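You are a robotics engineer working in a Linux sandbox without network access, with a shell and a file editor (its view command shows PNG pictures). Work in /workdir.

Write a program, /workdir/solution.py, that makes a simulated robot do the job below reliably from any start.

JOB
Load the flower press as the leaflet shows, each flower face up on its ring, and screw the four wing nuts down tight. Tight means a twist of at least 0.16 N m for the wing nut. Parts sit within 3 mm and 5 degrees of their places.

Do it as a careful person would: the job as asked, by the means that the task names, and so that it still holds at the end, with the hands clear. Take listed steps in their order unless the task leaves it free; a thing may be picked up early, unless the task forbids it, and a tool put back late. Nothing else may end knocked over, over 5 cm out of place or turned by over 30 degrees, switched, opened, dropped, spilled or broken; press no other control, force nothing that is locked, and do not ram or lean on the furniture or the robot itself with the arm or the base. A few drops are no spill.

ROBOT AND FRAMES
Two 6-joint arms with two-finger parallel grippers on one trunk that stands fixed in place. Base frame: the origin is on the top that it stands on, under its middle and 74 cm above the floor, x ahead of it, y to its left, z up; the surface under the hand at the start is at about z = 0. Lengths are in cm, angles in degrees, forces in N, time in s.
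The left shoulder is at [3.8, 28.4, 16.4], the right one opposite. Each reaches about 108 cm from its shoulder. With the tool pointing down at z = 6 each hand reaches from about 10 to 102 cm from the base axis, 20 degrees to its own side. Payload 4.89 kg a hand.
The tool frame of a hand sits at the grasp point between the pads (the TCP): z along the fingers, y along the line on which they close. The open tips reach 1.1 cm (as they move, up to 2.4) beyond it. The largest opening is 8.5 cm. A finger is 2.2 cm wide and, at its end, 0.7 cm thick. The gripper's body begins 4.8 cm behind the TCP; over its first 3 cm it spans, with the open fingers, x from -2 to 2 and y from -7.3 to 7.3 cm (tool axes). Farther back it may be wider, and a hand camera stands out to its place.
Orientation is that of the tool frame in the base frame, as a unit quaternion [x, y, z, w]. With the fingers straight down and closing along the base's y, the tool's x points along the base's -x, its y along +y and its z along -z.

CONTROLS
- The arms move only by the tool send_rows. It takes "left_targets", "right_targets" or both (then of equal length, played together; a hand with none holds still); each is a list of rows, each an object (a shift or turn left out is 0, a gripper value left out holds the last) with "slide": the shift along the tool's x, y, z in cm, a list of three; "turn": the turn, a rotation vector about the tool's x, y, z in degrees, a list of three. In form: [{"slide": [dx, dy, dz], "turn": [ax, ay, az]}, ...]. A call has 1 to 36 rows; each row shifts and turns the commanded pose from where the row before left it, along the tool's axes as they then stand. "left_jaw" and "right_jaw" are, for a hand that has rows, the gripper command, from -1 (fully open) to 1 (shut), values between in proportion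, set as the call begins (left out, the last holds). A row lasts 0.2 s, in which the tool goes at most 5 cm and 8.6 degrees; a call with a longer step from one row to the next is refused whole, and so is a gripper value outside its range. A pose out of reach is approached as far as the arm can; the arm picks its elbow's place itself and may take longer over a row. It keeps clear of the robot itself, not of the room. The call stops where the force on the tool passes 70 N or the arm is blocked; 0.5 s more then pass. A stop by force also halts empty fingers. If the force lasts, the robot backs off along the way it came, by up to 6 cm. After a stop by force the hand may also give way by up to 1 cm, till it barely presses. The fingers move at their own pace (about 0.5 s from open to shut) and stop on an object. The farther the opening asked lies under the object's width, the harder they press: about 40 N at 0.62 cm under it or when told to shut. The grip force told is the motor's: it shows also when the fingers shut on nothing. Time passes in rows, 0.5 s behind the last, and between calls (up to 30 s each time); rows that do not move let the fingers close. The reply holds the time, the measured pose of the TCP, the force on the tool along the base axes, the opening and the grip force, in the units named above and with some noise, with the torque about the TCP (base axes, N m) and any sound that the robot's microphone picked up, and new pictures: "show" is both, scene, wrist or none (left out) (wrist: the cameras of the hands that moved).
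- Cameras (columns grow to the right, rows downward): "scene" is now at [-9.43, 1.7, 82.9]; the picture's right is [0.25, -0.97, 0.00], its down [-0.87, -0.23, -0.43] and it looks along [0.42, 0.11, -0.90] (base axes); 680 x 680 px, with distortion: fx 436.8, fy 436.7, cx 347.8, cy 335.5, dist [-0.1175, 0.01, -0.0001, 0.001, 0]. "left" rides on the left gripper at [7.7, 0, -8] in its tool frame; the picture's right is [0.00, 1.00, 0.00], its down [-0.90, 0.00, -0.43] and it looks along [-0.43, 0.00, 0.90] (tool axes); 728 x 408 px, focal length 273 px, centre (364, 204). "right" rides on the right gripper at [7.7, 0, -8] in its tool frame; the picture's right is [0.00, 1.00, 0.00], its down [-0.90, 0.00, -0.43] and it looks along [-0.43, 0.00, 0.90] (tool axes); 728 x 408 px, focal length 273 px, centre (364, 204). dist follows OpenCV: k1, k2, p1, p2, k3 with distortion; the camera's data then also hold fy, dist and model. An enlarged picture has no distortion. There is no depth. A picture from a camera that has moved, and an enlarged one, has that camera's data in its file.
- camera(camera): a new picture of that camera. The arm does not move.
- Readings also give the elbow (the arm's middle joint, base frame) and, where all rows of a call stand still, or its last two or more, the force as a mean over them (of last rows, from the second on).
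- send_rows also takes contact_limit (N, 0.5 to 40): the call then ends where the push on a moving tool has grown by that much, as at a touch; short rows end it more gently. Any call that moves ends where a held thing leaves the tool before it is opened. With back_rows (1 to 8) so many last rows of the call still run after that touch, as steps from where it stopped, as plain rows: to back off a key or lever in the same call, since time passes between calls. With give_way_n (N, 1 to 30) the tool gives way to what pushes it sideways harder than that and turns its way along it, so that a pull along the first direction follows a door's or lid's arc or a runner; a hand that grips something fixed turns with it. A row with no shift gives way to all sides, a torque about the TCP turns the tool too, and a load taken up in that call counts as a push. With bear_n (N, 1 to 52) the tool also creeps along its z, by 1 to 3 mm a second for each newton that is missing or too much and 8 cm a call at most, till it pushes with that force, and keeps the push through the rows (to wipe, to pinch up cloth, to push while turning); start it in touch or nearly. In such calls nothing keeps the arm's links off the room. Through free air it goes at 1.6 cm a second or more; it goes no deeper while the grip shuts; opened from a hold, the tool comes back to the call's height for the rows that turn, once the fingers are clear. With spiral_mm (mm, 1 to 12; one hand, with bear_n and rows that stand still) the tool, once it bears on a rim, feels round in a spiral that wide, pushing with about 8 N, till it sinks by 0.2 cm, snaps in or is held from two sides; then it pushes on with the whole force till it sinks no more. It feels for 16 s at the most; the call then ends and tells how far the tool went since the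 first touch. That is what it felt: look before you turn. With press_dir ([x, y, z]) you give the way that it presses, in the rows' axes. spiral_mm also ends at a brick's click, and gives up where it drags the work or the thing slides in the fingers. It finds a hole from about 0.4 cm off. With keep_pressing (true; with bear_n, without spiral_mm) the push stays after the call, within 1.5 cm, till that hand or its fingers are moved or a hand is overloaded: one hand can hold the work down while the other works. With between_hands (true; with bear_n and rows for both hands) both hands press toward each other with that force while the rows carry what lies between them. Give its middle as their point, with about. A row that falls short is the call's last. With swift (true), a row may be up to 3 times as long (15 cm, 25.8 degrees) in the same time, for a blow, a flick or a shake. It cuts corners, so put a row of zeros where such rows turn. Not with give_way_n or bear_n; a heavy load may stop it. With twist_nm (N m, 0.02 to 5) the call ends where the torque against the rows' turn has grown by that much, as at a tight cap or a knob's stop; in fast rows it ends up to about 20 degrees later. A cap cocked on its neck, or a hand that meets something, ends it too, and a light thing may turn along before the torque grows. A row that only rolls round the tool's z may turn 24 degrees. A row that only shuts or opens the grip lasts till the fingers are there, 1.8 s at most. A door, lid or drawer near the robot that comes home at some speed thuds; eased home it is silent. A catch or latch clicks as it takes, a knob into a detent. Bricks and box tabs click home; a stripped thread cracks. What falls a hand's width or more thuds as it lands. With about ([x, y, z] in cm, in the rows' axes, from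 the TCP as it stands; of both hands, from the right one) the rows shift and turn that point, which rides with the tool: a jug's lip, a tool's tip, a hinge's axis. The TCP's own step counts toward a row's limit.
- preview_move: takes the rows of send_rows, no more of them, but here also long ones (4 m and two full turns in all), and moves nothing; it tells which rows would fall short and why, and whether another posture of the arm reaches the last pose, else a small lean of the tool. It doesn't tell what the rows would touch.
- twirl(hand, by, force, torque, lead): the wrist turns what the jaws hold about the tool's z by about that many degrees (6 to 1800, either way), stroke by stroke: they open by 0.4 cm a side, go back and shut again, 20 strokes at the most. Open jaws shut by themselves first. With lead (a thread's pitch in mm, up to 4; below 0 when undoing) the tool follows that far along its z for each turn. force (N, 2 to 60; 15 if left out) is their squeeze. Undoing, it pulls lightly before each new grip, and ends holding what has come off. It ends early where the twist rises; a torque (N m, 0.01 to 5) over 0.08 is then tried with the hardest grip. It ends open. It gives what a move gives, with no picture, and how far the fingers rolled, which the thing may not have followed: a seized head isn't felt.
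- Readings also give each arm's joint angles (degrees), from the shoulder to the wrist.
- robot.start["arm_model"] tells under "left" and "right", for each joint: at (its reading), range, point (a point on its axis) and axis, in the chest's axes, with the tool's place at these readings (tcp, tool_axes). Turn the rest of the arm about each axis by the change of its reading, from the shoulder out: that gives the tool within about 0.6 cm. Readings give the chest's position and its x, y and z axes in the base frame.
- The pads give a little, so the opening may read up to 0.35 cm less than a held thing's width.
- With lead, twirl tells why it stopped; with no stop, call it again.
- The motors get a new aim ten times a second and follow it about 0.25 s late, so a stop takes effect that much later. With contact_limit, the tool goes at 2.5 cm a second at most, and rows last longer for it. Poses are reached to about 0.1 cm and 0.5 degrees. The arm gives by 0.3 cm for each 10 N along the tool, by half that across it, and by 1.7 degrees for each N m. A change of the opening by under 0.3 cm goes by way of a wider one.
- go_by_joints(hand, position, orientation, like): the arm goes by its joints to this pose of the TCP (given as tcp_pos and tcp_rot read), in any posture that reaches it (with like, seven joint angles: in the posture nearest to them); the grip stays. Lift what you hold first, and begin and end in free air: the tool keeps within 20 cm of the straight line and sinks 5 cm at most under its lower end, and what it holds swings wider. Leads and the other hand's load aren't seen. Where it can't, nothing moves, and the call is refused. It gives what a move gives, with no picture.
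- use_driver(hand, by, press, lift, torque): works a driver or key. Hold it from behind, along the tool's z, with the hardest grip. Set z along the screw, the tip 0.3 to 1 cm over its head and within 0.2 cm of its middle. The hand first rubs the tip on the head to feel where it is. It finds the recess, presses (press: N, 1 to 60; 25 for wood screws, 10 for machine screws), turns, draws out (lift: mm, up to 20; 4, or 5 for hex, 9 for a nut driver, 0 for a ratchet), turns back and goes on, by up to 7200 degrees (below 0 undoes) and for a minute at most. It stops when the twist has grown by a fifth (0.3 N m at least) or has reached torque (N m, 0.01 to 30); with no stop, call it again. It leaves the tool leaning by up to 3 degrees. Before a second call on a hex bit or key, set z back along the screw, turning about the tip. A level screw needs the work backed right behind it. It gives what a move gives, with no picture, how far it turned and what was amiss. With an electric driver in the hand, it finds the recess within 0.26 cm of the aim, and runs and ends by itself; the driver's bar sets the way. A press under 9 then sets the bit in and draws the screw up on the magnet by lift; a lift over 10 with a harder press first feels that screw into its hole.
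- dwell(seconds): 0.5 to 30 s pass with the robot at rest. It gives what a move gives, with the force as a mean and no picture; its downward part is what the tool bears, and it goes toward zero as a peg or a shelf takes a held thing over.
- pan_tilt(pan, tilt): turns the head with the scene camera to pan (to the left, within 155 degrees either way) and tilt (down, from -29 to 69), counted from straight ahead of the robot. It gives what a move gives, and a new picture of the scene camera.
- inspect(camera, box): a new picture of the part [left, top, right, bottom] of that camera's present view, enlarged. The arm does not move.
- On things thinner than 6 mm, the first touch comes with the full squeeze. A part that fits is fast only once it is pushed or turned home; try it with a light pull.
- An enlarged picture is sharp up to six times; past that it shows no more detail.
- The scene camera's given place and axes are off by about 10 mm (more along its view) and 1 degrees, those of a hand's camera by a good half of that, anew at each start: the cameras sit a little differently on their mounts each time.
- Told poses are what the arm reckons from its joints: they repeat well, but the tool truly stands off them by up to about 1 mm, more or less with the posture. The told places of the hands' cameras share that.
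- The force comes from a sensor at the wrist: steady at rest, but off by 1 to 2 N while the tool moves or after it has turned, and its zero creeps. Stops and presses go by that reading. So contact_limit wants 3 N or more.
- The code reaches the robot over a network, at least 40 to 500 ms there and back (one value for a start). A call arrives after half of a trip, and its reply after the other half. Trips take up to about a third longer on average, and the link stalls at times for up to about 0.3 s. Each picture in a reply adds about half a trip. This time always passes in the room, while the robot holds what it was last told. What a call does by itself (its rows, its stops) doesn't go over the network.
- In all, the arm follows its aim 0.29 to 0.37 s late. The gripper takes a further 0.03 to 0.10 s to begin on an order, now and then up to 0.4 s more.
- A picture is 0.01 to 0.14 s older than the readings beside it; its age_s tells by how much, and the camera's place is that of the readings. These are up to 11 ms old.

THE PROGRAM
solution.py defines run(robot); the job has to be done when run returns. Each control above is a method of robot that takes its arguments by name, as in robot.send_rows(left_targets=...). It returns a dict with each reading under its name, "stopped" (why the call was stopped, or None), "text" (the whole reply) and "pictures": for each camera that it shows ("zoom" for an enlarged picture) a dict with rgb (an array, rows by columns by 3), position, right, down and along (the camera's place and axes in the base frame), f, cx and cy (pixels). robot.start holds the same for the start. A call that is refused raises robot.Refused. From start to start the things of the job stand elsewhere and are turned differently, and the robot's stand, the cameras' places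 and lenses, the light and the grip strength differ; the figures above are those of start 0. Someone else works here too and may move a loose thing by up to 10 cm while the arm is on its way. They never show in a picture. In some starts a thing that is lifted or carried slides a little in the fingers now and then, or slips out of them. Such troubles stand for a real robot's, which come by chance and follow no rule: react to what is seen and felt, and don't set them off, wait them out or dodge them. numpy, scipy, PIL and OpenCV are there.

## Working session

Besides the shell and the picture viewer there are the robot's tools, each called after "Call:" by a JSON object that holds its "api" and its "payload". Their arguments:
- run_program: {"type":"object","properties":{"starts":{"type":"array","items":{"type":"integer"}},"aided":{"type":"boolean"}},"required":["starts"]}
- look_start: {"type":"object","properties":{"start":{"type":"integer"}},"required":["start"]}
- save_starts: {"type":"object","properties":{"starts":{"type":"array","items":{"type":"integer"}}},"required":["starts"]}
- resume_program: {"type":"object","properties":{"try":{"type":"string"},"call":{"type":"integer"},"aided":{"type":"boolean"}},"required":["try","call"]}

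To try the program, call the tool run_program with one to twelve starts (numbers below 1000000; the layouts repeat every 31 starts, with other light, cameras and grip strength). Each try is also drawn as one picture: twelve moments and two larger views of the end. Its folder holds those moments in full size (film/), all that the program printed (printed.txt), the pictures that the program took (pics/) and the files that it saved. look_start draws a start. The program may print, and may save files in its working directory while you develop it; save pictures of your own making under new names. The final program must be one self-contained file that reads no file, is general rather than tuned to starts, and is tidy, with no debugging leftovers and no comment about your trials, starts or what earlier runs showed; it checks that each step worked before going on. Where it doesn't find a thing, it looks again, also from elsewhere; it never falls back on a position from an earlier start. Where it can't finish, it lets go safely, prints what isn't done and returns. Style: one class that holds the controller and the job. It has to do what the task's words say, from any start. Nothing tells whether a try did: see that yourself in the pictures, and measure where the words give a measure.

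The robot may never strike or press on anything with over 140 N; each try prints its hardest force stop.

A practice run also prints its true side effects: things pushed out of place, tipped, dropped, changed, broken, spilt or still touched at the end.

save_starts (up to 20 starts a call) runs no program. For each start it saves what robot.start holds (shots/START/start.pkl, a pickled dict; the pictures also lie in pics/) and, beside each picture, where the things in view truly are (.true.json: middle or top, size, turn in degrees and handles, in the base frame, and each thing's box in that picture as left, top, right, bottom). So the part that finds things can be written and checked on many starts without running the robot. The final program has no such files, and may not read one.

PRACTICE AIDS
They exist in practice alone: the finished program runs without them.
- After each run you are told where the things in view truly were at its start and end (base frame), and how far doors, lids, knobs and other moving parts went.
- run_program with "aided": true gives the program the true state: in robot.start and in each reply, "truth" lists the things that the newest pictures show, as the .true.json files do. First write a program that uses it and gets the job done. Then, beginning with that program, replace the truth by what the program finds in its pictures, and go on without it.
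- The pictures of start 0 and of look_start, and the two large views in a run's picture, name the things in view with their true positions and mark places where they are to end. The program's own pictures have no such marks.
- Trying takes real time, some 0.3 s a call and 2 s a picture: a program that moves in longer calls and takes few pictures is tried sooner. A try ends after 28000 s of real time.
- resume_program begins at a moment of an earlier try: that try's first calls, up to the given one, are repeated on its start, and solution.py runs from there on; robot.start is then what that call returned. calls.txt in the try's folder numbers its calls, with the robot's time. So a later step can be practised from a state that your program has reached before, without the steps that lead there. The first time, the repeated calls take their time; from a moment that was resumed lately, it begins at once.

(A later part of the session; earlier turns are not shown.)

```bash
cd /workdir; cat src/30_vision.py src/35_find.py
```

```text
    # ------------------------------------------------------------ pictures

    @staticmethod
    def colours(rgb):
        """Lightness, redness and blueness, all as logarithms."""
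        logs = np.log(rgb + 3)
        return logs.mean(axis=-1), logs[..., 0] - logs[..., 1], logs[..., 2] - logs[..., 1]

    def balance_colours(self, camera, picture):
        """Takes a camera's colour cast from the green table top."""
        light, red, blue = self.colours(cv2.GaussianBlur(picture["rgb"].astype(np.float32), (0, 0), 1.0))
        green = (red < -0.08) & (blue < 0.1) & (blue - red < 0.25) & (light > 3.6)
        if green.mean() > 0.05:
            self.gains[camera] = np.exp([TABLE_COLOUR[0] - np.median(red[green]), 0,
                                         TABLE_COLOUR[1] - np.median(blue[green])])

    def told_pose(self, picture):
        axes = np.array([picture["right"], picture["down"], picture["along"]]).T
        return self.frame(picture["position"], Rotation.from_matrix(axes).as_matrix())

    def view(self, camera, picture):
        """A picture in balanced colours, with its camera's corrected pose."""
        rgb = cv2.GaussianBlur((picture["rgb"] * self.gains[camera]).astype(np.float32), (0, 0), 0.6)
        told = self.told_pose(picture)
        return SimpleNamespace(camera=camera, rgb=rgb, told=told, pose=told @ self.corrections[camera],
                               f=picture["f"], centre=np.array([picture["cx"], picture["cy"]]) - 0.5,
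                               lens=picture.get("dist", (0, 0))[:2])

    def look(self, camera):
        self.whole[camera] = self.view(camera, self.call("camera", camera=camera)["pictures"][camera])
        return self.whole[camera]

    def zoom(self, camera, middle, radius):
        """An enlarged picture of what lies within radius of a point."""
        whole = self.whole[camera]
        whole.pose = (whole.told if camera == "scene" else self.pose(camera) @ self.mounts[camera]) @ self.corrections[camera]
        size = np.array(whole.rgb.shape[1::-1])
        depth = self.apply(np.linalg.inv(whole.pose), middle)[2]
        half = size / size[1] * np.clip(whole.f * radius / depth, size[1] / 12, size[1] / 2)
        centre = np.clip(self.project(whole, middle), half, size - half)
        box = [int(round(value)) for value in (*(centre - half), *(centre + half))]
        return self.view(camera, self.call("inspect", camera=camera, box=box)["pictures"]["zoom"])

    def project(self, view, points):
        local = self.apply(np.linalg.inv(view.pose), points)
        plane = local[..., :2] / np.maximum(local[..., 2:], 1e-3)
        square = np.minimum((plane ** 2).sum(axis=-1, keepdims=True), 2.5)
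        return view.f * plane * (1 + view.lens[0] * square + view.lens[1] * square ** 2) + view.centre

    def sample(self, view, points):
        """The colours at a 2-D array of places; nan outside the picture."""
        pixels = np.clip(self.project(view, points), -9, 9999).astype(np.float32)
        return cv2.remap(view.rgb, pixels[..., 0], pixels[..., 1], cv2.INTER_LINEAR,
                         borderMode=cv2.BORDER_CONSTANT, borderValue=(np.nan,) * 3)

    def chart(self, view, pose, half, cell):
        """The picture laid out on the xy plane of pose, with a mask for each colour."""
        steps = np.arange(-round(half / cell), round(half / cell) + 1) * cell
        local = np.stack([*np.meshgrid(steps, steps, indexing="ij"), np.zeros((len(steps),) * 2)], axis=-1)
        places = self.apply(pose, local)
        rgb = self.sample(view, places)
        light, red, blue = self.colours(rgb)
        return SimpleNamespace(
            pose=pose, cell=cell, places=places, seen=np.isfinite(light), light=np.nan_to_num(light, nan=4.5),
            rgb=np.nan_to_num(rgb, nan=90),
            green=(red < -0.1) & (blue < -0.03) & (blue > -0.45) & (blue - red < 0.22),
            blue=(red < -0.1) & (blue - red >= 0.22),
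            wood=(red > 0.1) & (red < 0.38) & (blue < -0.2) & (blue > -0.58),
            brown=(red >= 0.3) & (blue < -0.12) & (blue > -0.7),
            yellow=(blue <= -0.58) & (red < 0.4),
            brass=blue < -0.75,
            pink=(red > 0.65) & (blue > 0.1),
            grey=(np.abs(red) < 0.11) & (blue > -0.17) & (blue < 0.13))

    def table_chart(self, view, height):
        """A coarse chart of what a picture shows of the level at that height."""
        axis, camera = view.pose[:3, 2], view.pose[:3, 3]
        middle = camera + axis * (camera[2] - height) / max(-axis[2], 0.5)
        return self.chart(view, self.flat((*middle[:2], height)), min(1.3 * camera[2], 62), 0.16)

    @staticmethod
    def grid(chart, half):
        steps = np.arange(-round(half / chart.cell), round(half / chart.cell) + 1) * chart.cell
        return np.meshgrid(steps, steps, indexing="ij")

    @staticmethod
    def cover(mask, shape):
        """For each cell, the mean of mask under a shape centred there."""
        return cv2.filter2D(mask.astype(np.float32), -1, shape.astype(np.float32) / shape.sum(),
                            borderType=cv2.BORDER_CONSTANT)

    def band(self, chart, mask, inner, outer):
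        radius = np.hypot(*self.grid(chart, outer))
        return self.cover(mask, (radius >= inner) & (radius <= outer))

    @staticmethod
    def peaks(chart, score, least, apart):
        """Cells of the best scores, no two nearer than apart."""
        score, found = score.copy(), []
        while score.max() > least and len(found) < 10:
            cell = np.unravel_index(score.argmax(), score.shape)
            found.append(cell)
            score[np.linalg.norm(chart.places - chart.places[cell], axis=2) < apart] = -np.inf
        return found

    def best_turns(self, chart, score_at, half, turns, least, apart):
        """Poses where score_at(x, y), given a turned grid, is best."""
        x, y = self.grid(chart, half)
        scores = np.array([score_at(x * np.cos(a) + y * np.sin(a), y * np.cos(a) - x * np.sin(a))
                           for a in np.radians(turns)])
        return [self.frame(chart.places[cell], chart.pose[:3, :3] @ self.spin(UP, turns[scores[:, *cell].argmax()]))
                for cell in self.peaks(chart, scores.max(axis=0), least, apart)]

    @staticmethod
    def dark_lines(chart):
        size = int(0.4 / chart.cell) * 2 + 1
        closed = cv2.morphologyEx(chart.light, cv2.MORPH_CLOSE, np.ones((size, size), np.uint8))
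        return np.clip((closed - chart.light - 0.04) / 0.12, 0, 1)

    # ------------------------------------------------------- model fitting

    @staticmethod
    def circles(centres, radius, mix, depth=None, count=36):
        """Model curve: a dark line, or with depth the rim of a part that thick (of a hole, if radius < 0).

        mix weighs red, green and blue so that the sum rises from the part to what lies behind it.
        """
        angles = np.linspace(0, 2 * np.pi, count, endpoint=False)
        normals = np.c_[np.cos(angles), np.sin(angles), np.zeros(count)]
        points = np.vstack([np.asarray(centre, float) + radius * normals for centre in centres])
        return SimpleNamespace(points=points, normals=np.tile(normals, (len(centres), 1)), mix=mix, depth=depth)

    def square(self, half, mix, depth):
        side = np.c_[np.full(20, half), np.linspace(0.8 - half, half - 0.8, 20), np.full(20, -BEVEL)]
        turns = [self.spin(UP, 90 * k).T for k in range(4)]
        return SimpleNamespace(points=np.vstack([side @ turn for turn in turns]), mix=mix, depth=depth,
                               normals=np.vstack([np.tile(turn[0], (20, 1)) for turn in turns]))

    def make_models(self):
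        """Curves that each part shows, in the frame of the middle of its upper face."""
        corners = np.c_[CORNERS, np.zeros(4)]
        return {
            "pad": [self.circles(corners * RING_OFFSET, RING_RADIUS, LIGHTER),
                    self.circles([ORIGIN], MIDDLE_RING_RADIUS, LIGHTER)],
            "board": [self.circles([ORIGIN], BOARD_RING_RADIUS, LIGHTER, count=72),
                      self.square(BOARD_HALF, GREENER, BOARD_THICK - 2 * BEVEL)],
            "base": [self.square(BASE_HALF, GREENER, BASE_TOP - 2 * BEVEL)],
            "daisy": [self.circles([ORIGIN], 0.54, (0, 0, 1), 0)],
            "gerbera": [self.circles([ORIGIN], 0.73, (1, -1, 0), 0)],
            "washer": [self.circles([ORIGIN], WASHER_RADIUS, (0, 0, -1), 0, 48),
                       self.circles([ORIGIN], -WASHER_HOLE, (0, 0, -1), 0, 24)],
        }

    def trace(self, view, model, pose, reach):
        """Searches across a model's curves; gives their points, normals and the rays to what was found."""
        steps = np.linspace(-reach, reach, 41)
        step, found = steps[1] - steps[0], [np.zeros((0, 3, 3))]
        camera = self.apply(np.linalg.inv(pose), view.pose[:3, 3])
        pixel = np.linalg.norm(camera) / view.f
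        for curve in model:
            side_shows = ((camera - curve.points) * curve.normals).sum(axis=1) > 0
            points = curve.points - np.outer(side_shows, UP * (curve.depth or 0))
            profiles = self.sample(view, self.apply(
                pose, points[:, None] + steps[:, None] * curve.normals[:, None])) @ np.array(curve.mix, float)
            seen = np.isfinite(profiles).all(axis=1)
            if not seen.any():
                continue
            order, blur = (2, max(0.05, pixel)) if curve.depth is None else (1, pixel)
            sigma = max(1.0, blur / step)
            response = ndimage.gaussian_filter1d(profiles[seen], sigma, axis=1, order=order, mode="nearest") * sigma ** order
            best = response[:, 1:-1].argmax(axis=1) + 1
            before, peak, after = (response[np.arange(len(best)), best + k] for k in (-1, 0, 1))
            offset = steps[best] + step * np.clip((before - after) / np.minimum(
                2 * (before - 2 * peak + after), -1e-9), -1, 1)
            points, normals = points[seen], curve.normals[seen]
            rays = self.apply(np.linalg.inv(view.pose) @ pose, points + offset[:, None] * normals)
            found.append(np.stack([points, normals, rays], axis=1)[peak > max(0.3 * np.percentile(peak, 70), 3.0)])
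        return np.vstack(found).transpose(1, 0, 2)

    def misfit(self, traced, camera, pose):
        """How far each traced point lies off its curve, in cm."""
        points, normals, rays = traced
        local = np.linalg.inv(pose) @ camera
        rays = rays @ local[:3, :3].T
        hits = local[:3, 3] + rays * ((points[:, 2] - local[2, 3]) / rays[:, 2])[:, None]
        return ((hits - points) * normals).sum(axis=1)

    def nudged(self, pose, change):
        """pose after a shift (cm) and a turn (degrees) along its own axes."""
        return pose @ self.frame(change[:3], cv2.Rodrigues(np.radians(change[3:6]))[0])

    def fit(self, views, name, pose, free=LEVEL, reaches=(0.7, 0.4, 0.2, 0.15)):
        """Fits a model's pose to pictures; also gives the share of its curves that was found there."""
        model, free = self.models[name], np.eye(6)[free]
        for reach in reaches:
            traces = [self.trace(view, model, pose, reach) for view in views]
            if sum(len(traced[0]) for traced in traces) < 12:
                return pose, 0.0

            def errors(change):
                moved = self.nudged(pose, change @ free)
                return np.concatenate([self.misfit(traced, view.pose, moved) for traced, view in zip(traces, views)])

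            solved = least_squares(errors, np.zeros(len(free)), loss="cauchy", f_scale=reach / 6, max_nfev=25)
            pose = self.nudged(pose, solved.x @ free)
        total = len(views) * sum(len(curve.points) for curve in model)
        return pose, (np.abs(solved.fun) < reaches[-1] / 3).sum() / total

    # ------------------------------------------------------------- finders

    def find_rings(self, chart):
        """Rough poses of the ring patterns of pads in a chart."""
        blue = self.band(chart, chart.blue, 0, 6.5) > 0.55
        lines = cv2.GaussianBlur(self.dark_lines(chart), (0, 0), 1.0)

        def score(x, y):
            rings = np.abs(np.hypot(np.abs(x) - RING_OFFSET, np.abs(y) - RING_OFFSET) - RING_RADIUS) < 0.15
            return (self.cover(lines, rings) - self.cover(lines, np.hypot(x, y) < 6)) * blue

        return self.best_turns(chart, score, 6, range(0, 90, 6), 0.08, 9)

    def find_pads(self, view, height=BLOCK_TOP + PAD_THICK):
        """Poses of the upper faces of pads that lie near that height."""
        fits = [self.fit([view], "pad", pose, FLOATING) for pose in self.find_rings(self.table_chart(view, height))]
        return [pose for pose, share in fits if share > 0.55]

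    def find_boards(self, view, height=BLOCK_TOP + BOARD_THICK):
        chart = self.table_chart(view, height)
        lines = self.dark_lines(chart)
        ring = self.band(chart, lines, BOARD_RING_RADIUS - 0.2, BOARD_RING_RADIUS + 0.2)
        score = (ring - self.band(chart, lines, 4.7, 6)) * (self.band(chart, chart.wood, 4.7, 7.5) > 0.6)
        fits = []
        for cell in self.peaks(chart, score, 0.12, 9):
            near = self.chart(view, self.flat(chart.places[cell]), 11.5, 0.16)
            x, y = self.grid(near, 11.5)
            turns = np.radians(np.arange(0, 90, 2))
            inside = [near.wood[np.maximum(np.abs(x * np.cos(a) + y * np.sin(a)),
                                           np.abs(y * np.cos(a) - x * np.sin(a))) < BOARD_HALF].mean() for a in turns]
            pose = self.flat(chart.places[cell], np.degrees(turns[np.argmax(inside)]))
            fits.append(self.fit([view], "board", pose, FLOATING))
        return [pose for pose, share in fits if share > 0.5]

    def find_bases(self, view):
        chart = self.table_chart(view, BASE_TOP)
        plain = self.band(chart, self.dark_lines(chart), 0, 4.5) < 0.03

        def score(x, y):
            size = np.maximum(np.abs(x), np.abs(y))
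            return plain * (self.cover(chart.wood, size < BASE_HALF - 0.3)
                            + self.cover(chart.green, (size > BASE_HALF + 0.5) & (size < BASE_HALF + 1.5)) / 2)

        poses = self.best_turns(chart, score, 13.5, range(-45, 45, 4), 1.1, 12)
        fits = [self.fit([view], "base", pose, FLOATING, (1.0, 0.6, 0.4, 0.3)) for pose in poses]
        return [pose for pose, share in fits if share > 0.4]

    @staticmethod
    def paper(chart):
        """Mask of the leaflet with its drawings, and of the wall."""
        bright = chart.grey & (chart.light > np.median(chart.light[chart.green]) + 0.1 if chart.green.any() else True)
        labels, _ = ndimage.label(ndimage.binary_closing(bright, iterations=int(0.35 / chart.cell)))
        large = np.bincount(labels.ravel()) * chart.cell ** 2 > 80
        large[0] = False
        rest, _ = ndimage.label(~large[labels] & chart.seen)
        table = np.bincount(rest.ravel(), chart.green.ravel()) * chart.cell ** 2 > 15
        table[0] = False
        return ~table[rest] & chart.seen

    def find_daisies(self, view, height=FLOWER_TOP):
        chart = self.table_chart(view, height)
        score = np.minimum(self.band(chart, chart.yellow, 0, 0.4), self.band(chart, chart.grey, 0.85, 1.4))
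        score -= self.band(chart, chart.grey, 2.3, 3.0)
        return [self.flat(chart.places[cell]) for cell in self.peaks(chart, score, 0.45, 3)]

    def find_gerberas(self, view, height=FLOWER_TOP):
        chart = self.table_chart(view, height)
        score = self.band(chart, chart.pink, 1.0, 2.3) - self.band(chart, chart.pink, 3.0, 3.6)
        return [self.flat(chart.places[cell]) for cell in self.peaks(chart, score, 0.6, 4)]

    def find_washers(self, view, height=WASHER_TOP):
        chart = self.table_chart(view, height)
        ground = chart.green | chart.wood | chart.brown | chart.blue
        score = (np.minimum(self.band(chart, chart.grey, 0.6, 1.0), self.band(chart, ground, 1.6, 2.1))
                 - self.band(chart, chart.yellow, 0, 0.5))
        ring = self.band(chart, chart.light, 0.6, 1.0)
        score *= self.band(chart, chart.light ** 2, 0.6, 1.0) - ring ** 2 < 0.15 ** 2
        fits = [self.refine(view, "washer", self.flat(chart.places[cell])) for cell in self.peaks(chart, score, 0.65, 2.2)]
        return [pose for pose, share in fits if share > 0.6]

    def find_nuts(self, view, height=BOSS_HEIGHT):
        chart = self.table_chart(view, height)
        yellow = chart.yellow & (self.band(chart, chart.grey, 0, 1.5) < 0.45)
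        labels, count = ndimage.label(ndimage.binary_dilation(yellow, iterations=2))
        poses = []
        for label in range(1, count + 1):
            blob = yellow & (labels == label)
            places = chart.places[blob]
            if 1.0 < len(places) * chart.cell ** 2 < 9 and chart.brass[blob].mean() > 0.15:
                wings = np.linalg.eigh(np.cov(places[:, :2].T))[1][:, 1]
                poses.append(self.flat(places.mean(axis=0), np.degrees(np.arctan2(wings[1], wings[0]))))
        return poses

    def find_flat_ring(self, view, pose, inner, outer, within):
        """The middle of a flat metal ring or disc near a pose, and how well it shows."""
        cell = 0.015
        chart = self.chart(view, pose, within + outer + 0.1, cell)
        blur = max(1.2, 0.7 * self.gap(view.pose, pose)[0] / view.f / cell)
        slopes = ndimage.gaussian_gradient_magnitude(np.log(chart.rgb + 20), blur, axes=(0, 1))
        edges = np.minimum(slopes.max(axis=2) * blur / 0.03, 1)
        rims = np.mean([self.band(chart, edges, radius - cell, radius + cell) for radius in (inner, outer) if radius], axis=0)
        score = rims - self.band(chart, edges, inner and inner + 0.07, outer - 0.07)
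        score *= np.linalg.norm(chart.places - pose[:3, 3], axis=2) < within
        best = np.unravel_index(score.argmax(), score.shape)
        return self.frame(chart.places[best], pose[:3, :3]), score[best]

    @staticmethod
    def table_top(chart):
        """Mask of the green table with all that stands on it."""
        labels, _ = ndimage.label(chart.green)
        large = np.bincount(labels.ravel()) * chart.cell ** 2 > 60
        large[0] = False
        hull = np.zeros(labels.shape, np.uint8)
        if large.any():
            cv2.fillConvexPoly(hull, cv2.convexHull(np.argwhere(large[labels])[:, ::-1].astype(np.int32)), 1)
        return hull > 0

    def find_pots(self, view):
        chart = self.table_chart(view, POT_TOP)
        score = self.band(chart, chart.brown, 0, POT_RADIUS)
        return [self.flat(chart.places[cell]) for cell in self.peaks(chart, score, 0.85, 3 * POT_RADIUS)]

    def find_leaflets(self, view):
        """Poses of the leaflet's face, from the middle of its foot line."""
        chart = self.table_chart(view, 0)
        paper = self.paper(chart)

        def score(x, y):
            behind, within = (x > 0) & (x < 2), np.abs(y) < LEAFLET_HALF
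            ends = behind & ~within & (np.abs(y) < LEAFLET_HALF + 4)
            return (self.cover(paper, behind & within) + self.cover(chart.green, ends) / 2
                    + self.cover(chart.green | chart.wood | chart.brown, (x > -2) & (x <= 0) & within))

        feet = self.best_turns(chart, score, LEAFLET_HALF + 4, range(-24, 25, 2), 1.8, 200)
        return [self.nudged(foot, (0, 0, 0, 0, -LEAFLET_SLOPE, 0)) for foot in feet]
```

```bash
cd /workdir; cat src/40_survey.py src/50_pads.py
```

```text
    # -------------------------------------------------------------- survey

    def note(self, kind, pose):
        """Keeps a thing in mind, or corrects the place of one that is known already."""
        if kind in ("pad", "board"):
            self.forget(*[block for block in self.known("block") if self.gap(block.pose, pose)[0] < 4])
        for thing in self.known(kind):
            if self.gap(thing.pose, pose)[0] < 2.4:
                thing.pose = pose
                return thing
        self.things.append(SimpleNamespace(kind=kind, pose=pose))
        return self.things[-1]

    def known(self, kind):
        return [thing for thing in self.things if thing.kind == kind]

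    def forget(self, *gone):
        self.things = [thing for thing in self.things if not any(thing is other for other in gone)]

    def heading(self, hand, point):
        """Direction from an arm's foot to a point."""
        x, y, _ = np.asarray(point) - self.arms[hand].points[0]
        return np.degrees(np.arctan2(y, x))

    def parking(self, hand):
        """Where a hand waits: high up, and swung outward as far as the other hand needs."""
        x, y, _ = self.arms[hand].points[0]
        swung = self.flat((x, y, 0), np.sign(y) * self.swing)
        return swung @ self.pointing_down((30 + self.swing / 4.5, 3 * np.sign(y), 40))

    def park(self, hand):
        if self.gap(self.pose(hand), self.parking(hand))[0] > 2:
            self.travel(hand, self.parking(hand))

    def take_over(self, hand):
        """Gets the other hand out of the way."""
        self.park(OTHER[hand])
        self.busy = hand

    def overview(self):
        """Finds the press and the tall things near it with the head camera."""
        for hand in self.arms:
            self.slide(hand, (0, 0, max(0, 38 - self.pose(hand)[2, 3])), step=4)
        for hand in self.arms:
            self.park(hand)
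        pan, tilt = self.now["head pan, tilt"]
        for turn in (20, -20, 0, None):
            view = self.look("scene")
            bases = self.find_bases(view)
            if bases:
                break
            if turn is None:
                raise RuntimeError("the press is nowhere to be seen")
            self.call("pan_tilt", pan=pan + turn, tilt=tilt - 4)
        for pose in self.find_pots(view):
            self.note("pot", pose)
        for pose in self.find_leaflets(view):
            self.note("leaflet", pose)
            self.note("wall", self.flat(self.apply(pose, (LEAFLET_LENGTH, 0, 0))))
        seen = self.fit([view], "base", self.on_level(bases[0], BASE_TOP, view), reaches=(1.0, 0.6))[0]
        self.stack, self.bolts = self.note("stack", seen), self.note("bolts", seen)

    def on_level(self, pose, height, view):
        """pose moved along the line of sight to a height."""
        camera = view.pose[:3, 3]
        return self.flat(camera + (pose[:3, 3] - camera) * (height - camera[2]) / (pose[2, 3] - camera[2]),
                         self.yaw_of(pose))

    def calibrate(self, hand):
        """Looks at the press from several sides; solves for its place and for how the camera sits."""
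        press = self.stack.pose
        home = self.heading(hand, press[:3, 3])
        views, traces = [], []
        for turn, height, ahead, aside in ((0, 36, 8, 0), (-120, 26, 6, 6), (-120, 26, 10, -7), (0, 24, 6, -7),
                                           (0, 24, 6, 7), (120, 26, 10, 7), (120, 26, 6, -6), (60, 22, 5, 0)):
            place = press[:3, 3] + self.spin(UP, home + turn) @ (self.mounts[hand][0, 3] - ahead, aside, 0)
            goal = self.pointing_down((*place[:2], height + self.mounts[hand][2, 3]), home + turn)
            if self.clearance(hand, [goal]) < 1.5 or not self.way_to(hand, goal):
                continue
            self.travel(hand, goal)
            view = self.zoom(hand, press[:3, 3], 13)
            for base in self.find_bases(view)[:1]:
                base, share = self.fit([view], "base", base, FREE, (0.4, 0.2, 0.15))
                if share > 0.5 and self.gap(base, press)[0] < 6:
                    views.append(view)
                    traces.append(self.trace(view, self.models["base"], base, 0.15))
                    press = self.on_level(base, BASE_TOP, view)
        if len(views) < 4:
            raise RuntimeError(f"the {hand} camera does not get a clear view of the press")

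        def errors(change):
            correction, pose = self.nudged(np.eye(4), change[:6]), self.nudged(press, change[6:] @ np.eye(6)[LEVEL])
            return np.concatenate([self.misfit(traced, view.told @ correction, pose)
                                   for traced, view in zip(traces, views)] + [change[:6] * 0.01])

        change = np.zeros(9)
        for scale in (0.5, 0.05):
            change = least_squares(errors, change, loss="soft_l1", f_scale=scale).x
        self.corrections[hand] = self.nudged(np.eye(4), change[:6])
        self.press[hand] = self.nudged(press, change[6:] @ np.eye(6)[LEVEL])
        self.debug("calibrate", hand, len(views), change[:6], self.press[hand][:3, 3], self.yaw_of(self.press[hand]), np.median(np.abs(errors(change))))
        shift = self.press[hand][:3, 3] - self.stack.pose[:3, 3]
        for thing in self.known("leaflet") + self.known("wall") + self.known("pot"):
            thing.pose = self.shifted(thing.pose, shift)
        self.stack.pose = self.bolts.pose = self.press[hand]

    def calibrate_head(self):
        """Corrects the head camera's pose so that it sees the press where the hands found it."""
        press = self.press["scene"] = self.bolts.pose
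        view = self.zoom("scene", press[:3, 3], 15)
        bases = self.find_bases(view)
        if not bases:
            raise RuntimeError("the head camera does not get a clear view of the press")
        base = self.fit([view], "base", bases[0], FLOATING, (0.4, 0.2, 0.15))[0]
        traced = self.trace(view, self.models["base"], base, 0.15)

        def errors(change):
            return np.concatenate([self.misfit(traced, self.nudged(view.told, change), press), change * 0.15])

        change = np.zeros(6)
        for scale in (1.0, 0.1):
            change = least_squares(errors, change, loss="soft_l1", f_scale=scale).x
        self.corrections["scene"] = self.nudged(np.eye(4), change)
        self.debug("head", change, np.median(np.abs(errors(change))))

    def in_press(self, pose):
        """Whether a pose lies over the base or its tabs."""
        x, y, _ = np.abs(self.apply(np.linalg.inv(self.bolts.pose), pose[:3, 3]))
        return max(x, y) < BASE_HALF or (x < 1.5 and y < BASE_HALF + 2.5)

    def take_stock(self, view):
        """Notes the loose things in a whole picture, but not what is in the press or drawn on the leaflet."""
        chart = self.table_chart(view, 0)
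        elsewhere = self.paper(chart) | ~self.table_top(chart)
        for kind, finder in self.finders.items():
            for pose in finder(view):
                behind = np.linalg.norm(chart.places - self.on_level(pose, 0, view)[:3, 3], axis=2) < 0.5
                heights = np.linspace(BASE_TOP, self.stack.pose[2, 3], 3)
                if not (elsewhere[behind].any() or any(self.in_press(self.on_level(pose, z, view)) for z in heights)):
                    self.note(kind, pose)
        if not self.known("pot"):
            for pose in self.find_pots(view):
                self.note("pot", pose)

    def look_down(self, hand, target, height, yaw=None, slant=0):
        """Puts a hand's camera straight over a point; False if there is no room for that."""
        yaw = self.heading(hand, target) if yaw is None else yaw
        for turn in (0, 90, -90, 45, -45, 180):
            goal = self.viewpoint(hand, (*target[:2], height), yaw + turn, slant)
            if self.clearance(hand, [goal]) > 1.5 and self.way_to(hand, goal):
                self.travel(hand, goal)
                return True
        return False

    def survey(self, hand, spots=((4, 8, 180), (-12, 18, 0), (8, 32, 90)), height=44):
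        """Looks over the hand's half of the table from above."""
        self.take_over(hand)
        side = np.sign(self.arms[hand].points[0][1])
        for ahead, aside, yaw in spots:
            if self.look_down(hand, self.bolts.pose[:3, 3] + (ahead, aside * side, 0), height, yaw * side):
                self.take_stock(self.look(hand))

    def stock(self, kind):
        """The known parts of a kind; if there are none, they are looked for from farther and from nearer."""
        closer = [(ahead, aside, 0) for ahead, aside in product((-14, 14), (10, 30, 48))]
        if not self.known(kind):
            self.swing = SWINGS[-1]
            for hand in (self.busy, OTHER[self.busy]):
                self.park(hand)
            self.take_stock(self.look("scene"))
            self.swing = 0
        for hand, options in product((self.busy, OTHER[self.busy]), ({}, {"spots": closer, "height": 30})):
            if not self.known(kind):
                self.survey(hand, **options)
        if not self.known(kind):
            raise LookupError(f"no loose {kind} is to be seen")
        return self.known(kind)

    def get_ready(self):
        self.things = []
        self.overview()
        for hand in ("right", "left"):
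            self.calibrate(hand)
            self.survey(hand)
            self.park(hand)
        self.calibrate_head()
        for first, second in combinations(self.known("washer"), 2):
            x, y, _ = second.pose[:3, 3] - first.pose[:3, 3]
            if abs(np.hypot(x, y) - WASHER_SPACING) < 0.4:
                self.rail = np.degrees(np.arctan2(y, x))
        self.debug([(t.kind, *t.pose[:2, 3].round().astype(int).tolist()) for t in self.things], self.rail)

    # ---------------------------------------------------------------- pads

    def pinch_pose(self, side, flip, lift, tilt, depth, opening, pivot):
        """Tool pose whose lower finger carries the edge of a pad.

        side is the pad's frame when it lies flat: origin under its middle, x away from the hand. The
        pad is raised by the angle lift about a line pivot beyond its middle, the fingers slope by
        tilt and reach depth past the edge. flip picks the side of the hand that the camera is on.
        """
        edge = np.array([pivot, 0, 0]) + self.spin((0, 1, 0), lift) @ (-PAD_HALF - pivot, 0, 0)
        along, _, across = self.spin((0, 1, 0), tilt).T
        position = edge + across * opening / 2 - along * (self.tip_reach(opening) - depth)
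        return side @ self.frame(position, np.array([np.cross(flip * across, along), flip * across, along]).T)

    def scoop_path(self, pad, turn, flip):
        """Tool poses that bring a finger under a pad's overhanging edge and raise that edge."""
        side = self.flat((*pad[:2, 3], BLOCK_TOP), self.yaw_of(pad) + turn)
        under = self.pinch_pose(side, flip, -1.5, 45, 2.0, SCOOP_OPENING, BLOCK_HALF)
        outside = self.shifted(under, -2.7 * side[:3, 0])
        raised = [self.pinch_pose(side, flip, lift, tilt, depth, SCOOP_OPENING, BLOCK_HALF)
                  for lift, tilt, depth in ((2, 43, 2.2), (8, 40, 2.5), (16, 35, 2.9))]
        pinched = self.pinch_pose(side, flip, PAD_SLOPE, PAD_SLOPE, 3.3, PAD_THICK, BLOCK_HALF)
        return [self.shifted(outside, 5 * UP), outside, under, *raised, pinched, self.shifted(pinched, 4 * UP - side[:3, 0])]

    def lowering_path(self, side, flip, depth):
        """Tool poses that let the raised edge of a pad down and slide the finger out from under it."""
        return [self.pinch_pose(side @ self.frame((-back, 0, 0)), flip, lift, tilt, min(depth, most), LOWER_OPENING, PAD_HALF)
                for lift, tilt, most, back in ((25, 34, 2, 0.25), (19, 38, 1.8, 0.25), (14, 41, 1.6, 0.25), (10, 43, 1.4, 0.3),
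                                               (7, 45, 1.2, 0.35), (4.5, 45, 0.8, 0.35), (3, 45, 0.3, 0.35), (2.5, 45, -1, 0.35))]

    def pad_seat(self, hand, turn, height):
        return self.press[hand] @ self.flat((0, 0, height - BASE_TOP), turn)

    def tilted_pad(self, seat):
        """Pose of a pad's upper face when its far edge stands on a seat and its near edge is raised."""
        return self.nudged(seat, (PAD_HALF, 0, 0, 0, PAD_SLOPE, 0)) @ self.frame((-PAD_HALF, 0, PAD_THICK))

    def pad_grip(self, flip):
        """The usual pose of a pinched pad in the tool's frame, and spheres that cover the pad."""
        grip = np.linalg.inv(self.pinch_pose(np.eye(4), flip, PAD_SLOPE, PAD_SLOPE, PAD_DEPTH, PAD_THICK, PAD_HALF))
        grip = grip @ self.tilted_pad(np.eye(4))
        spots = [(x, y, -PAD_THICK / 2) for x, y in product(np.linspace(-6.6, 6.6, 7), repeat=2) if abs(x) + abs(y) < 11.5]
        return grip, np.c_[self.apply(grip, spots), np.full(len(spots), 0.9)]

    def pad_hover(self, seat, grip):
        shift = (BOLT_TOP + 1.5 - seat[2, 3]) * UP - 0.7 * seat[:3, 0]
        return self.shifted(self.tilted_pad(seat), shift) @ np.linalg.inv(grip)

    def pad_plans(self, pads, height):
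        """Choices of pad, hand and sides, those with the most room for taking and laying it first."""
        plans = []
        for hand, flip in product(self.arms, (1, -1)):
            grip, load = self.pad_grip(flip)
            seats = []
            for turn in (0, 90, 180, 270):
                seat = self.pad_seat(hand, turn, height)
                hover = self.pad_hover(seat, grip)
                path = self.line(hover, *self.lowering_path(seat, flip, PAD_DEPTH))
                room = self.clearance(hand, path, LOWER_OPENING, (self.stack, "table", "parked"), -0.6)
                if room > -0.6:
                    seats.append((min(room, self.in_view(hand, hover, seat[:3, 3]) - 4), seat, hover))
            for pad, turn in product(pads, (0, 90, 180, 270)):
                path = self.scoop_path(pad.pose, turn, flip)
                steps = self.line(*path[:3], *path[-2:])
                if self.clearance(hand, steps, SCOOP_OPENING, (pad, "parked"), -0.6) > -0.6:
                    free = self.clearance(hand, steps, SCOOP_OPENING, (pad, "table", "parked"))
                    self.load[hand] = load
                    lifted = self.clearance(hand, path[-1:], PAD_THICK, (pad, "parked")) + 0.8
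                    self.load[hand] = NO_LOAD
                    for room, seat, hover in seats if lifted > -0.6 else ():
                        change = np.abs(self.inverse(hand, hover) - self.inverse(hand, path[-1])).max()
                        plans.append(SimpleNamespace(merit=min(room, free, lifted, 1.5) - change / 200, pad=pad, hand=hand,
                                                     flip=flip, turn=turn, seat=seat, hover=hover, path=path))
        return sorted(plans, key=lambda plan: -plan.merit)

    def plan_pad(self, pads, height):
        """A way to take a pad to the press that the arm can follow to its end."""
        for least, self.swing in product((-0.5, -np.inf), SWINGS):
            for plan in takewhile(lambda plan: plan.merit > least, self.pad_plans(pads, height)[:15]):
                hand = plan.hand
                self.take_over(hand)
                self.load[hand] = self.pad_grip(plan.flip)[1]
                carry = next(self.routes(hand, plan.path[-1], plan.hover, PAD_THICK, (plan.pad,)), None)
                self.load[hand] = NO_LOAD
                lowering = self.lowering_path(self.shifted(plan.seat, -0.3 * UP - 0.5 * plan.seat[:3, 0]), plan.flip, PAD_DEPTH)
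                if carry and self.way_to(hand, *plan.path, *carry[1:], *lowering, opening=SCOOP_OPENING):
                    return plan
        raise RuntimeError("no hand has room to take a pad to the press")

    def seen_by_head(self, hand, expected, free):
        """A pad's pose near the press as the head camera sees it, in the reckoning of a hand, or None."""
        to_head = self.press["scene"] @ np.linalg.inv(self.press[hand])
        expected = to_head @ expected
        view = self.zoom("scene", expected[:3, 3], 10)
        for pose in self.find_rings(self.chart(view, expected, 10, 0.12)):
            turn = self.wrap(self.yaw_of(np.linalg.inv(expected) @ pose), 90)
            pose, share = self.fit([view], "pad", self.frame(pose[:3, 3], expected[:3, :3] @ self.spin(UP, turn)), free)
            self.debug("head sees", share)
            if share > 0.5:
                return np.linalg.inv(to_head) @ pose
        return None

    def pinch_pad(self, plan):
        """Measures a pad on its block, slips a finger under its edge and lifts it."""
        hand, pad = plan.hand, plan.pad
        self.travel(hand, plan.path[0], SCOOP_OPENING)
        expected = self.flat((*pad.pose[:2, 3], BLOCK_TOP + PAD_THICK), self.yaw_of(pad.pose))
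        pose, share = self.fit([self.zoom(hand, pad.pose[:3, 3], 8)], "pad", expected)
        self.debug("close", share, self.coordinates(pose))
        if share < 0.5:
            self.forget(pad)
            raise RuntimeError("a pad is not where it was")
        pad.pose = pose
        path = self.scoop_path(pose, plan.turn, plan.flip)
        self.move(hand, *path[:2], contact_limit=10)
        self.require(not self.now["stopped"] and not self.move(hand, path[2], step=0.8, contact_limit=8),
                     "a finger does not get under the pad")
        self.move(hand, *path[3:-1], step=1.3, swing=4)
        grip, spheres = self.pad_grip(plan.flip)
        self.held = SimpleNamespace(hand=hand, kind="pad", pose=grip, width=PAD_THICK, back=path[:-3:-1],
                                    opening=SCOOP_OPENING, away=path[-3::-1])
        self.set_jaws(hand, 0)
        self.move(hand, path[-1], step=1.5)
        pad.kind, pad.pose = "block", self.shifted(pose, -PAD_THICK * UP)
        self.require(self.still_held(hand), "the pad did not come along")
        self.load[hand] = spheres

    def lower_pad(self, hand, seat):
        """Lets the far edge of the held pad down between the bolts; False if it catches on them."""
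        rise = BOLT_TOP - seat[2, 3]
        for stages in ((rise, 0.7), (1.5, 0.55)), ((0.25, 0.3),):
            seen = self.seen_by_head(hand, self.pose(hand) @ self.held.pose, LEVEL)
            self.require(seen is not None, "the head camera does not see the held pad")
            self.debug("grip change", self.coordinates(np.linalg.inv(self.pose(hand) @ self.held.pose) @ seen))
            self.held.pose = np.linalg.inv(self.pose(hand)) @ seen
            for height, back in stages:
                goal = self.shifted(self.tilted_pad(seat), height * UP - back * seat[:3, 0]) @ np.linalg.inv(self.held.pose)
                self.move(hand, goal, step=0.5, swing=3, contact_limit=5)
                show(self, hand, "down")
                if self.gap(self.pose(hand), goal)[0] > 0.5:
                    return False
        return True

    def lay_pad(self):
        top = self.stack.pose[2, 3]
        plan = self.plan_pad(self.stock("pad"), self.level)
        hand, seat = plan.hand, plan.seat
        self.debug("plan", plan.merit, hand, plan.pad.pose[:2, 3], plan.flip, plan.turn, self.yaw_of(seat))
        self.pinch_pad(plan)
        self.travel(hand, plan.hover)
        for tries_left in (2, 1, 0):
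            if self.lower_pad(hand, seat):
                break
            self.slide(hand, (plan.hover[2, 3] - self.pose(hand)[2, 3]) * UP)
            self.require(tries_left, "the pad catches on the bolts")
        tips = self.apply(np.linalg.inv(self.held.pose), (0, 0, self.tip_reach(PAD_THICK)))
        path = self.lowering_path(seat @ self.frame((0, tips[1], top - self.level)), plan.flip, PAD_HALF + tips[0] + 0.2)
        self.release(hand, LOWER_OPENING)
        self.move(hand, *path, step=0.6, swing=4)
        self.move(hand, self.shifted(path[-1], 7 * UP - 3 * seat[:3, 0]), step=2)
        place = self.pad_seat(hand, 0, top + PAD_THICK)
        seen = self.seen_by_head(hand, place, FREE)
        self.require(seen is not None, "the pad is not to be seen in the press")
        error = self.coordinates(np.linalg.inv(place) @ seen)
        self.debug("laid pad", error)
        self.require(np.abs(error[:3]).max() < 0.5 and np.abs(error[3:]).max() < 4, "the pad lies askew in the press")
        self.level = top + PAD_THICK
        self.stack.pose = self.shifted(self.stack.pose, PAD_THICK * UP)
```

```bash
cd /workdir; cat src/55_pick.py src/60_board.py
```

```text
    # ------------------------------------------------- gripping from above

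    def grip_pose(self, grip, pose, yaw, lean=0):
        """Tool pose for a grip on a part; a finger that leans reaches down with its corner."""
        size = GRIPS[grip]
        corner = pose[:3, 3] + self.spin(UP, yaw) @ (FINGER_HALF * np.cos(np.radians(2 * lean)), 0, -size.depth)
        return self.pointing_down(corner, yaw, lean) @ self.frame((FINGER_HALF, 0, -self.tip_reach(size.width)))

    def lookouts(self, grip, pose, yaw, lean=0):
        """Two tool poses above a part: one with the camera over it, one ready to go down."""
        ready = self.shifted(self.grip_pose(grip, pose, yaw, lean), (8 if grip == "board" else 4.5) * UP)
        return [self.shifted(ready, self.spin(UP, yaw) @ (self.mounts["left"][0, 3], 0, 5)), ready]

    def grips(self, thing, lean=0):
        """Grips and yaws for a part: a washer across its rail, a nut by its wing tips or, to move it, by its boss."""
        yaw = self.yaw_of(thing.pose)
        if thing.kind == "nut" and lean:
            return [(grip, yaw + turn + half) for grip, turn in (
                ("boss", 0), ("boss", 25), ("boss", -25), ("nut", 90), ("nut", 78), ("nut", 102)) for half in (0, 180)]
        if thing.kind == "nut":
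            return [("nut", yaw + 90), ("nut", yaw + 270)]
        if thing.kind == "washer" and self.rail is not None and abs(thing.pose[2, 3] - WASHER_TOP) < 0.3:
            return [("washer", self.rail), ("washer", self.rail + 180)]
        return [(thing.kind, turn) for turn in range(0, 360, 30)]

    def pick_plans(self, things, leans):
        """Ways to grip one of the parts, those with enough room and little travel first."""
        plans = []
        for thing, hand, lean in product(things, self.arms, leans):
            for grip, yaw in self.grips(thing, lean):
                path = [*self.lookouts(grip, thing.pose, yaw, lean), self.grip_pose(grip, thing.pose, yaw, lean)]
                room = self.clearance(hand, self.line(*path), GRIPS[grip].width + 1.2, (thing, self.stack, "table", "parked"), -1)
                roll = abs(self.wrap(yaw - self.heading(hand, thing.pose[:3, 3])))
                merit = min(room, 1.5) - self.gap(self.pose(hand), path[0])[0] / 200 - roll / 500 + lean / 60
                if room > -1:
                    plans.append(SimpleNamespace(merit=merit, room=room, thing=thing, hand=hand, grip=grip, yaw=yaw,
                                                 lean=lean, path=path))
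        return sorted(plans, key=lambda plan: -plan.merit)

    def plan_pick(self, things):
        """A way to grip a part, upright if there is room for that; strays in the press come first."""
        things = [thing for thing in things if self.in_press(thing.pose)] or things
        leans = [(0,), LEANS] if things[0].kind in ("washer", "nut") else [(0,)]
        for least, some, self.swing in product((0, -1), leans, SWINGS):
            for plan in self.pick_plans(things, some)[:12]:
                if plan.room > least:
                    self.take_over(plan.hand)
                    if self.way_to(plan.hand, *plan.path):
                        return plan
        raise RuntimeError(f"no hand has room to grip a {things[0].kind}")

    def refine(self, view, kind, pose):
        """A part's exact pose at the height of a rough one, and how well it fits."""
        if kind == "nut":
            pose, share = self.find_flat_ring(view, pose, BORE_RADIUS, BOSS_RADIUS, 0.8)
            return pose, 1.6 * share
        if kind == "board":
            return self.fit([view], kind, pose, FLOATING, (0.4, 0.2, 0.15))
        return self.fit([view], kind, pose, [0, 1], (0.45, 0.3, 0.2, 0.2))

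    def sight(self, hand, thing, within):
        """The camera's place and the part's pose in an enlarged picture, if the part is about where it was."""
        grip, best = GRIPS[thing.kind], (0.45, None)
        view = self.zoom(hand, thing.pose[:3, 3], 12 if thing.kind == "board" else 3.2 + within)
        for height in (thing.pose[2, 3], *np.add(grip.rests, grip.face)):
            expected = self.on_level(thing.pose, height, view)
            for pose in self.finders[thing.kind](view, height) or [expected]:
                if self.gap(pose, expected)[0] < within + 1:
                    pose, share = self.refine(view, thing.kind, pose)
                    self.debug("sight", thing.kind, share, pose[:3, 3], self.yaw_of(pose))
                    best = max(best, (share, pose), key=lambda fit: fit[0])
            if best[0] > 0.7:
                break
        return view.pose[:3, 3], best[1]

    def locate(self, hand, thing, yaw, lean=0):
        """Measures a part from two sides and ends above it; a part that isn't there is forgotten."""
        rays = []
        for index, within in enumerate((2.0, 1.5)):
            self.travel(hand, self.lookouts(thing.kind, thing.pose, yaw, lean)[index], GRIPS[thing.kind].width + 1.2)
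            camera, pose = self.sight(hand, thing, within)
            if pose is None:
                self.forget(thing)
                raise RuntimeError(f"a {thing.kind} is not where it was")
            rays.append((camera, pose[:3, 3] - camera))
            thing.pose = self.flat(pose[:3, 3], self.yaw_of(thing.pose if index else pose))
        (first, along), (second, across) = rays
        lengths = np.linalg.lstsq(np.c_[along, -across], second - first, rcond=None)[0]
        point = first + lengths[0] * along
        miss = np.linalg.norm(point - second - lengths[1] * across)
        self.debug("locate", thing.kind, point, "miss", miss)
        self.require(miss < 0.25 and abs(point[2] - thing.pose[2, 3]) < 1.2, f"a {thing.kind} moved while it was measured")
        thing.pose = self.flat(point, self.yaw_of(thing.pose))

    def close_on_flower(self, hand, opening):
        """Shuts the fingers in short steps until they just bear on a flower; more would crush it."""
        for tighter in np.arange(7) * 0.03:
            self.set_jaws(hand, opening - tighter + 0.33)
            self.set_jaws(hand, opening - tighter)
            if self.now[hand + "_finger_force"] >= 0.45:
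                return

    def take_up(self, plan):
        """Measures a part, grips it and lifts it."""
        thing, hand, kind, grip = plan.thing, plan.hand, plan.thing.kind, GRIPS[plan.grip]
        self.debug("pick", kind, hand, thing.pose[:3, 3], plan.grip, plan.yaw, plan.lean, plan.room, self.swing)
        yaw = plan.yaw - self.yaw_of(thing.pose)
        self.locate(hand, thing, plan.yaw, plan.lean)
        yaw = plan.yaw + self.wrap(yaw + self.yaw_of(thing.pose) - plan.yaw, 180) * (kind == "nut")
        goal = self.grip_pose(plan.grip, thing.pose, yaw, plan.lean)
        self.move(hand, self.shifted(goal, (4 if kind == "board" else 2.5) * UP), opening=grip.width + 0.7 - plan.lean / 100)
        self.require(not self.move(hand, self.shifted(goal, 0.9 * UP), step=0.5, contact_limit=5), f"the way to a {kind} is blocked")
        if self.move(hand, goal, step=0.15, contact_limit=4):
            self.slide(hand, 0.06 * UP)
        else:
            self.settle(hand, goal[:3, 3], 0.08, 2)
        if kind in FLOWERS:
            self.close_on_flower(hand, grip.width - grip.squeeze)
        else:
            self.set_jaws(hand, grip.width - grip.squeeze)
        show(self, hand, "gripped")
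        here, above = self.pose(hand), self.shifted(self.pose(hand), 4 * UP)
        self.held = SimpleNamespace(hand=hand, kind=kind, pose=np.linalg.inv(here) @ thing.pose, width=grip.width,
                                    back=[above, here], opening=grip.width + 0.8, away=[above])
        self.slide(hand, 4 * UP, step=1.5)
        self.require(self.still_held(hand), f"the {kind} did not come along")
        self.forget(thing)
        if kind == "board" and thing.pose[2, 3] > BLOCK_TOP:
            self.note("block", self.shifted(thing.pose, -BOARD_THICK * UP))
        if kind == "washer" and not plan.lean and abs(thing.pose[2, 3] - WASHER_TOP) < 0.3:
            self.rail_places.append(self.flat(thing.pose[:3, 3], yaw))
        spots = [(x, y, -0.6) for x, y in product(np.linspace(-7.2, 7.2, 7), repeat=2)] if kind == "board" else [ORIGIN]
        radius = 1.1 if kind == "board" else GRIPS[kind].width / 2
        self.load[hand] = np.c_[self.apply(self.held.pose, spots), np.full(len(spots), radius)]

    def set_aside(self, plan):
        """Sets a part that was taken with a leaning hand down where an upright one can grip it."""
        hand, kind = plan.hand, plan.thing.kind
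        if kind == "washer":
            places = [place @ self.flat(ORIGIN, half) for place in self.rail_places for half in (0, 180)]
        else:
            places = [block.pose @ self.flat(BOSS_HEIGHT * UP, turn) for block in self.known("block") for turn in range(0, 360, 45)]
        goals = [self.pointing_down(place[:3, 3], self.yaw_of(place), plan.lean) @ self.frame(-self.held.pose[:3, 3])
                 for place in places]
        rooms = [min(self.clearance(hand, [self.shifted(goal, 2 * UP)]), 1.0) - self.gap(self.pose(hand), goal) @ np.array([0.005, 0.002])
                 for goal in goals]
        goals = (goals[index] for index in np.argsort(rooms)[::-1] if rooms[index] > -1)
        goal = next((goal for goal in goals if self.way_to(hand, self.shifted(goal, 4 * UP), goal)), None)
        self.require(goal is not None, f"there is no place to set a {kind} down")
        self.travel(hand, self.shifted(goal, 4 * UP))
        self.require(self.still_held(hand), f"the {kind} has slipped out")
        self.move(hand, self.shifted(goal, 0.8 * UP), step=1.0)
        self.move(hand, goal, step=0.15, contact_limit=4)
        pose = self.pose(hand) @ self.held.pose
        self.note(kind, self.flat(pose[:3, 3], self.yaw_of(pose)))
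        self.release(hand, self.held.opening)
        self.slide(hand, 5 * UP, step=1.5)

    def pick(self, kind):
        """Takes up a part with an upright hand and gives that hand."""
        for _ in range(3):
            plan = self.plan_pick(self.stock(kind))
            self.take_up(plan)
            if not plan.lean:
                return plan.hand
            self.set_aside(plan)
        raise RuntimeError(f"no {kind} lies where it can be gripped upright")

    def still_held(self, hand):
        """Whether the part is between the fingers; measures anew where it is in them."""
        held = self.held
        if held is None or held.hand != hand or abs(self.width(hand) - held.width) > 0.3:
            return False
        if held.kind == "pad":
            return True
        expected = self.pose(hand) @ held.pose
        view = self.zoom(hand, expected[:3, 3], 12 if held.kind == "board" else 2.4)
        if held.kind == "board":
            pose, share = self.fit([view], "board", expected, FREE)
        else:
            pose, share = self.refine(view, held.kind, expected)
        self.debug("in hand", held.kind, share, self.coordinates(np.linalg.inv(expected) @ pose))
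        if share > 0.4:
            held.pose = np.linalg.inv(self.pose(hand)) @ pose
        return share > 0.4

    def release(self, hand, opening):
        self.held, self.load[hand] = None, NO_LOAD
        self.set_jaws(hand, opening)

    def best_yaw(self, hand, kind, pose, yaws, measuring=False):
        """The yaw that leaves the most room at a place in the press; measuring needs room for a look from above."""
        def path(yaw):
            goal = self.grip_pose(kind, pose, yaw)
            return [*self.lookouts(kind, pose, yaw)[:measuring], self.shifted(goal, 7 * UP), goal]

        def merit(yaw):
            room = self.clearance(hand, path(yaw), GRIPS[kind].width + 0.8, (self.stack, "table"))
            return min(room, 1.5) - abs(self.wrap(yaw - self.heading(hand, pose[:3, 3]))) / 500

        for yaw in sorted(yaws, key=merit, reverse=True):
            if self.way_to(hand, *path(yaw)):
                return yaw
        raise RuntimeError(f"the {hand} hand has no room at the place for a {kind}")

    def hold_over(self, hand, point, height):
        """Brings the middle of the held part straight over a point, with the TCP at a height."""
        position = np.array([*(point - self.pose(hand)[:3, :3] @ self.held.pose[:3, 3])[:2], height])
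        self.slide(hand, position - self.pose(hand)[:3, 3] + 0.2 * UP)
        self.settle(hand, position, 0.04, 4)

    def view_of_stack(self):
        """An enlarged picture of the stack from straight above, past the fingers of the hand that is at work."""
        middle = self.pad_seat(self.busy, 0, self.level)[:3, 3]
        yaw = self.heading(self.busy, middle)
        yaw += self.wrap(self.yaw_of(self.press[self.busy]) - yaw, 90)
        self.require(self.look_down(self.busy, middle, self.level + 30, yaw, 14.5), "there is no room to look at the press")
        return self.zoom(self.busy, middle, 12)

    def note_strays(self, view, kind, places, within):
        """Notes the parts that lie on the stack, but not in one of the places."""
        self.forget(*[thing for thing in self.known(kind) if self.in_press(thing.pose)])
        for pose in self.finders[kind](view, self.level + GRIPS[kind].face):
            pose, share = self.refine(view, kind, pose)
            if share > 0.5 and self.in_press(pose) and all(np.hypot(*(pose[:3, 3] - place)[:2]) > within for place in places):
                self.debug("stray", kind, pose[:3, 3])
                self.note(kind, pose)

    # ------------------------------------------------------------- flowers

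    def flower_place(self, hand, corner):
        """Where a flower's heart belongs: midway between its ring and that ring's place in the press."""
        seat, offset = self.pad_seat(hand, 0, self.level + HEART_HEIGHT), np.array([*corner, 0]) * RING_OFFSET
        return (self.apply(seat @ self.pad_shift, offset) + self.apply(seat, offset)) / 2

    def bare_rings(self, kind, corners):
        """Looks at the top pad and gives the rings that have no flower on their middle."""
        view, seat = self.view_of_stack(), self.pad_seat(self.busy, 0, self.level)
        pad, share = self.fit([view], "pad", seat)
        if share > 0.4:
            self.pad_shift = np.linalg.inv(seat) @ pad
        places = {corner: self.flower_place(self.busy, corner) for corner in corners}
        fits = {corner: self.refine(view, kind, self.flat(place)) for corner, place in places.items()}
        self.debug("rings", share, self.coordinates(self.pad_shift), [(round(share, 2), (pose[:2, 3] - places[c][:2]).round(2).tolist()) for c, (pose, share) in fits.items()])
        filled = [corner for corner, (pose, share) in fits.items()
                  if share > 0.6 and np.linalg.norm(pose[:3, 3] - places[corner]) < 0.17]
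        self.note_strays(view, kind, [places[corner] for corner in filled], 1.0)
        strays = any(self.in_press(thing.pose) for thing in self.known(kind))
        return [corner for corner in corners if corner not in filled
                and (strays or self.chart(view, self.flat(places[corner]), 0.5, 0.05).blue.mean() > 0.5)]

    def lay_flower(self, kind, corner):
        hand, grip = self.pick(kind), GRIPS[kind]
        place = self.flower_place(hand, corner)
        turns = np.degrees(np.arctan2(corner[1], corner[0])) + np.array([0, 180]) if any(corner) else np.arange(0, 360, 45)
        yaw = self.best_yaw(hand, kind, self.flat(place), self.yaw_of(self.press[hand]) + turns)
        goal = self.grip_pose(kind, self.flat(place), yaw)
        self.travel(hand, self.shifted(goal, (BOLT_TOP + 3 - self.level) * UP))
        self.move(hand, self.shifted(goal, 1.8 * UP), step=1.5)
        self.require(self.still_held(hand), f"the {kind} has slipped out")
        self.hold_over(hand, place, self.level + 0.12 + max(self.tip_reach(grip.width), self.held.pose[2, 3] + HEART_HEIGHT))
        self.release(hand, grip.width + 0.7)
        self.slide(hand, 8 * UP, step=2)
        self.stack.pose = self.shifted(self.stack.pose, (self.level + FLOWER_THICK - self.stack.pose[2, 3]) * UP)

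    # ----------------------------------------------------------- top board

    def lay_board(self):
        hand = self.pick("board")
        seat = self.pad_seat(hand, 0, self.level + BOARD_THICK)
        square = self.yaw_of(seat) + self.yaw_of(self.pose(hand)) + 180 - self.yaw_of(self.pose(hand) @ self.held.pose)
        load, self.load[hand] = self.load[hand], NO_LOAD
        seat = seat @ self.flat(ORIGIN, self.best_yaw(hand, "board", seat, square + np.arange(0, 360, 90)) - square)
        self.load[hand], rise = load, BOLT_TOP - self.level
        self.travel(hand, self.shifted(seat, (rise + 2.5) * UP) @ np.linalg.inv(self.held.pose))
        for offset in ((0, 0, 0), (0, 0, 0), (0.15, 0, 0), (-0.15, 0, 0), (0, 0.15, 0), (0, -0.15, 0), None):
            self.require(offset and self.still_held(hand), "the top board does not go over the bolts")
            goal = self.shifted(seat, (rise + 0.4) * UP + offset) @ np.linalg.inv(self.held.pose)
            self.move(hand, goal, step=0.7, swing=2)
            self.settle(hand, goal[:3, 3], 0.05, 4)
            self.slide(hand, -(rise + 0.7) * UP, step=0.15, contact_limit=7)
            short = (self.pose(hand) @ self.held.pose)[2, 3] - seat[2, 3]
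            self.debug("board short", short)
            if short < 0.4:
                break
            self.slide(hand, (rise + 1 - short) * UP)
        self.release(hand, GRIPS["board"].width + 1.5)
        self.slide(hand, 7 * UP, step=2)
        self.level += BOARD_THICK
        self.stack.pose = self.shifted(self.stack.pose, BOARD_THICK * UP)
        self.note("lid", self.stack.pose)
```

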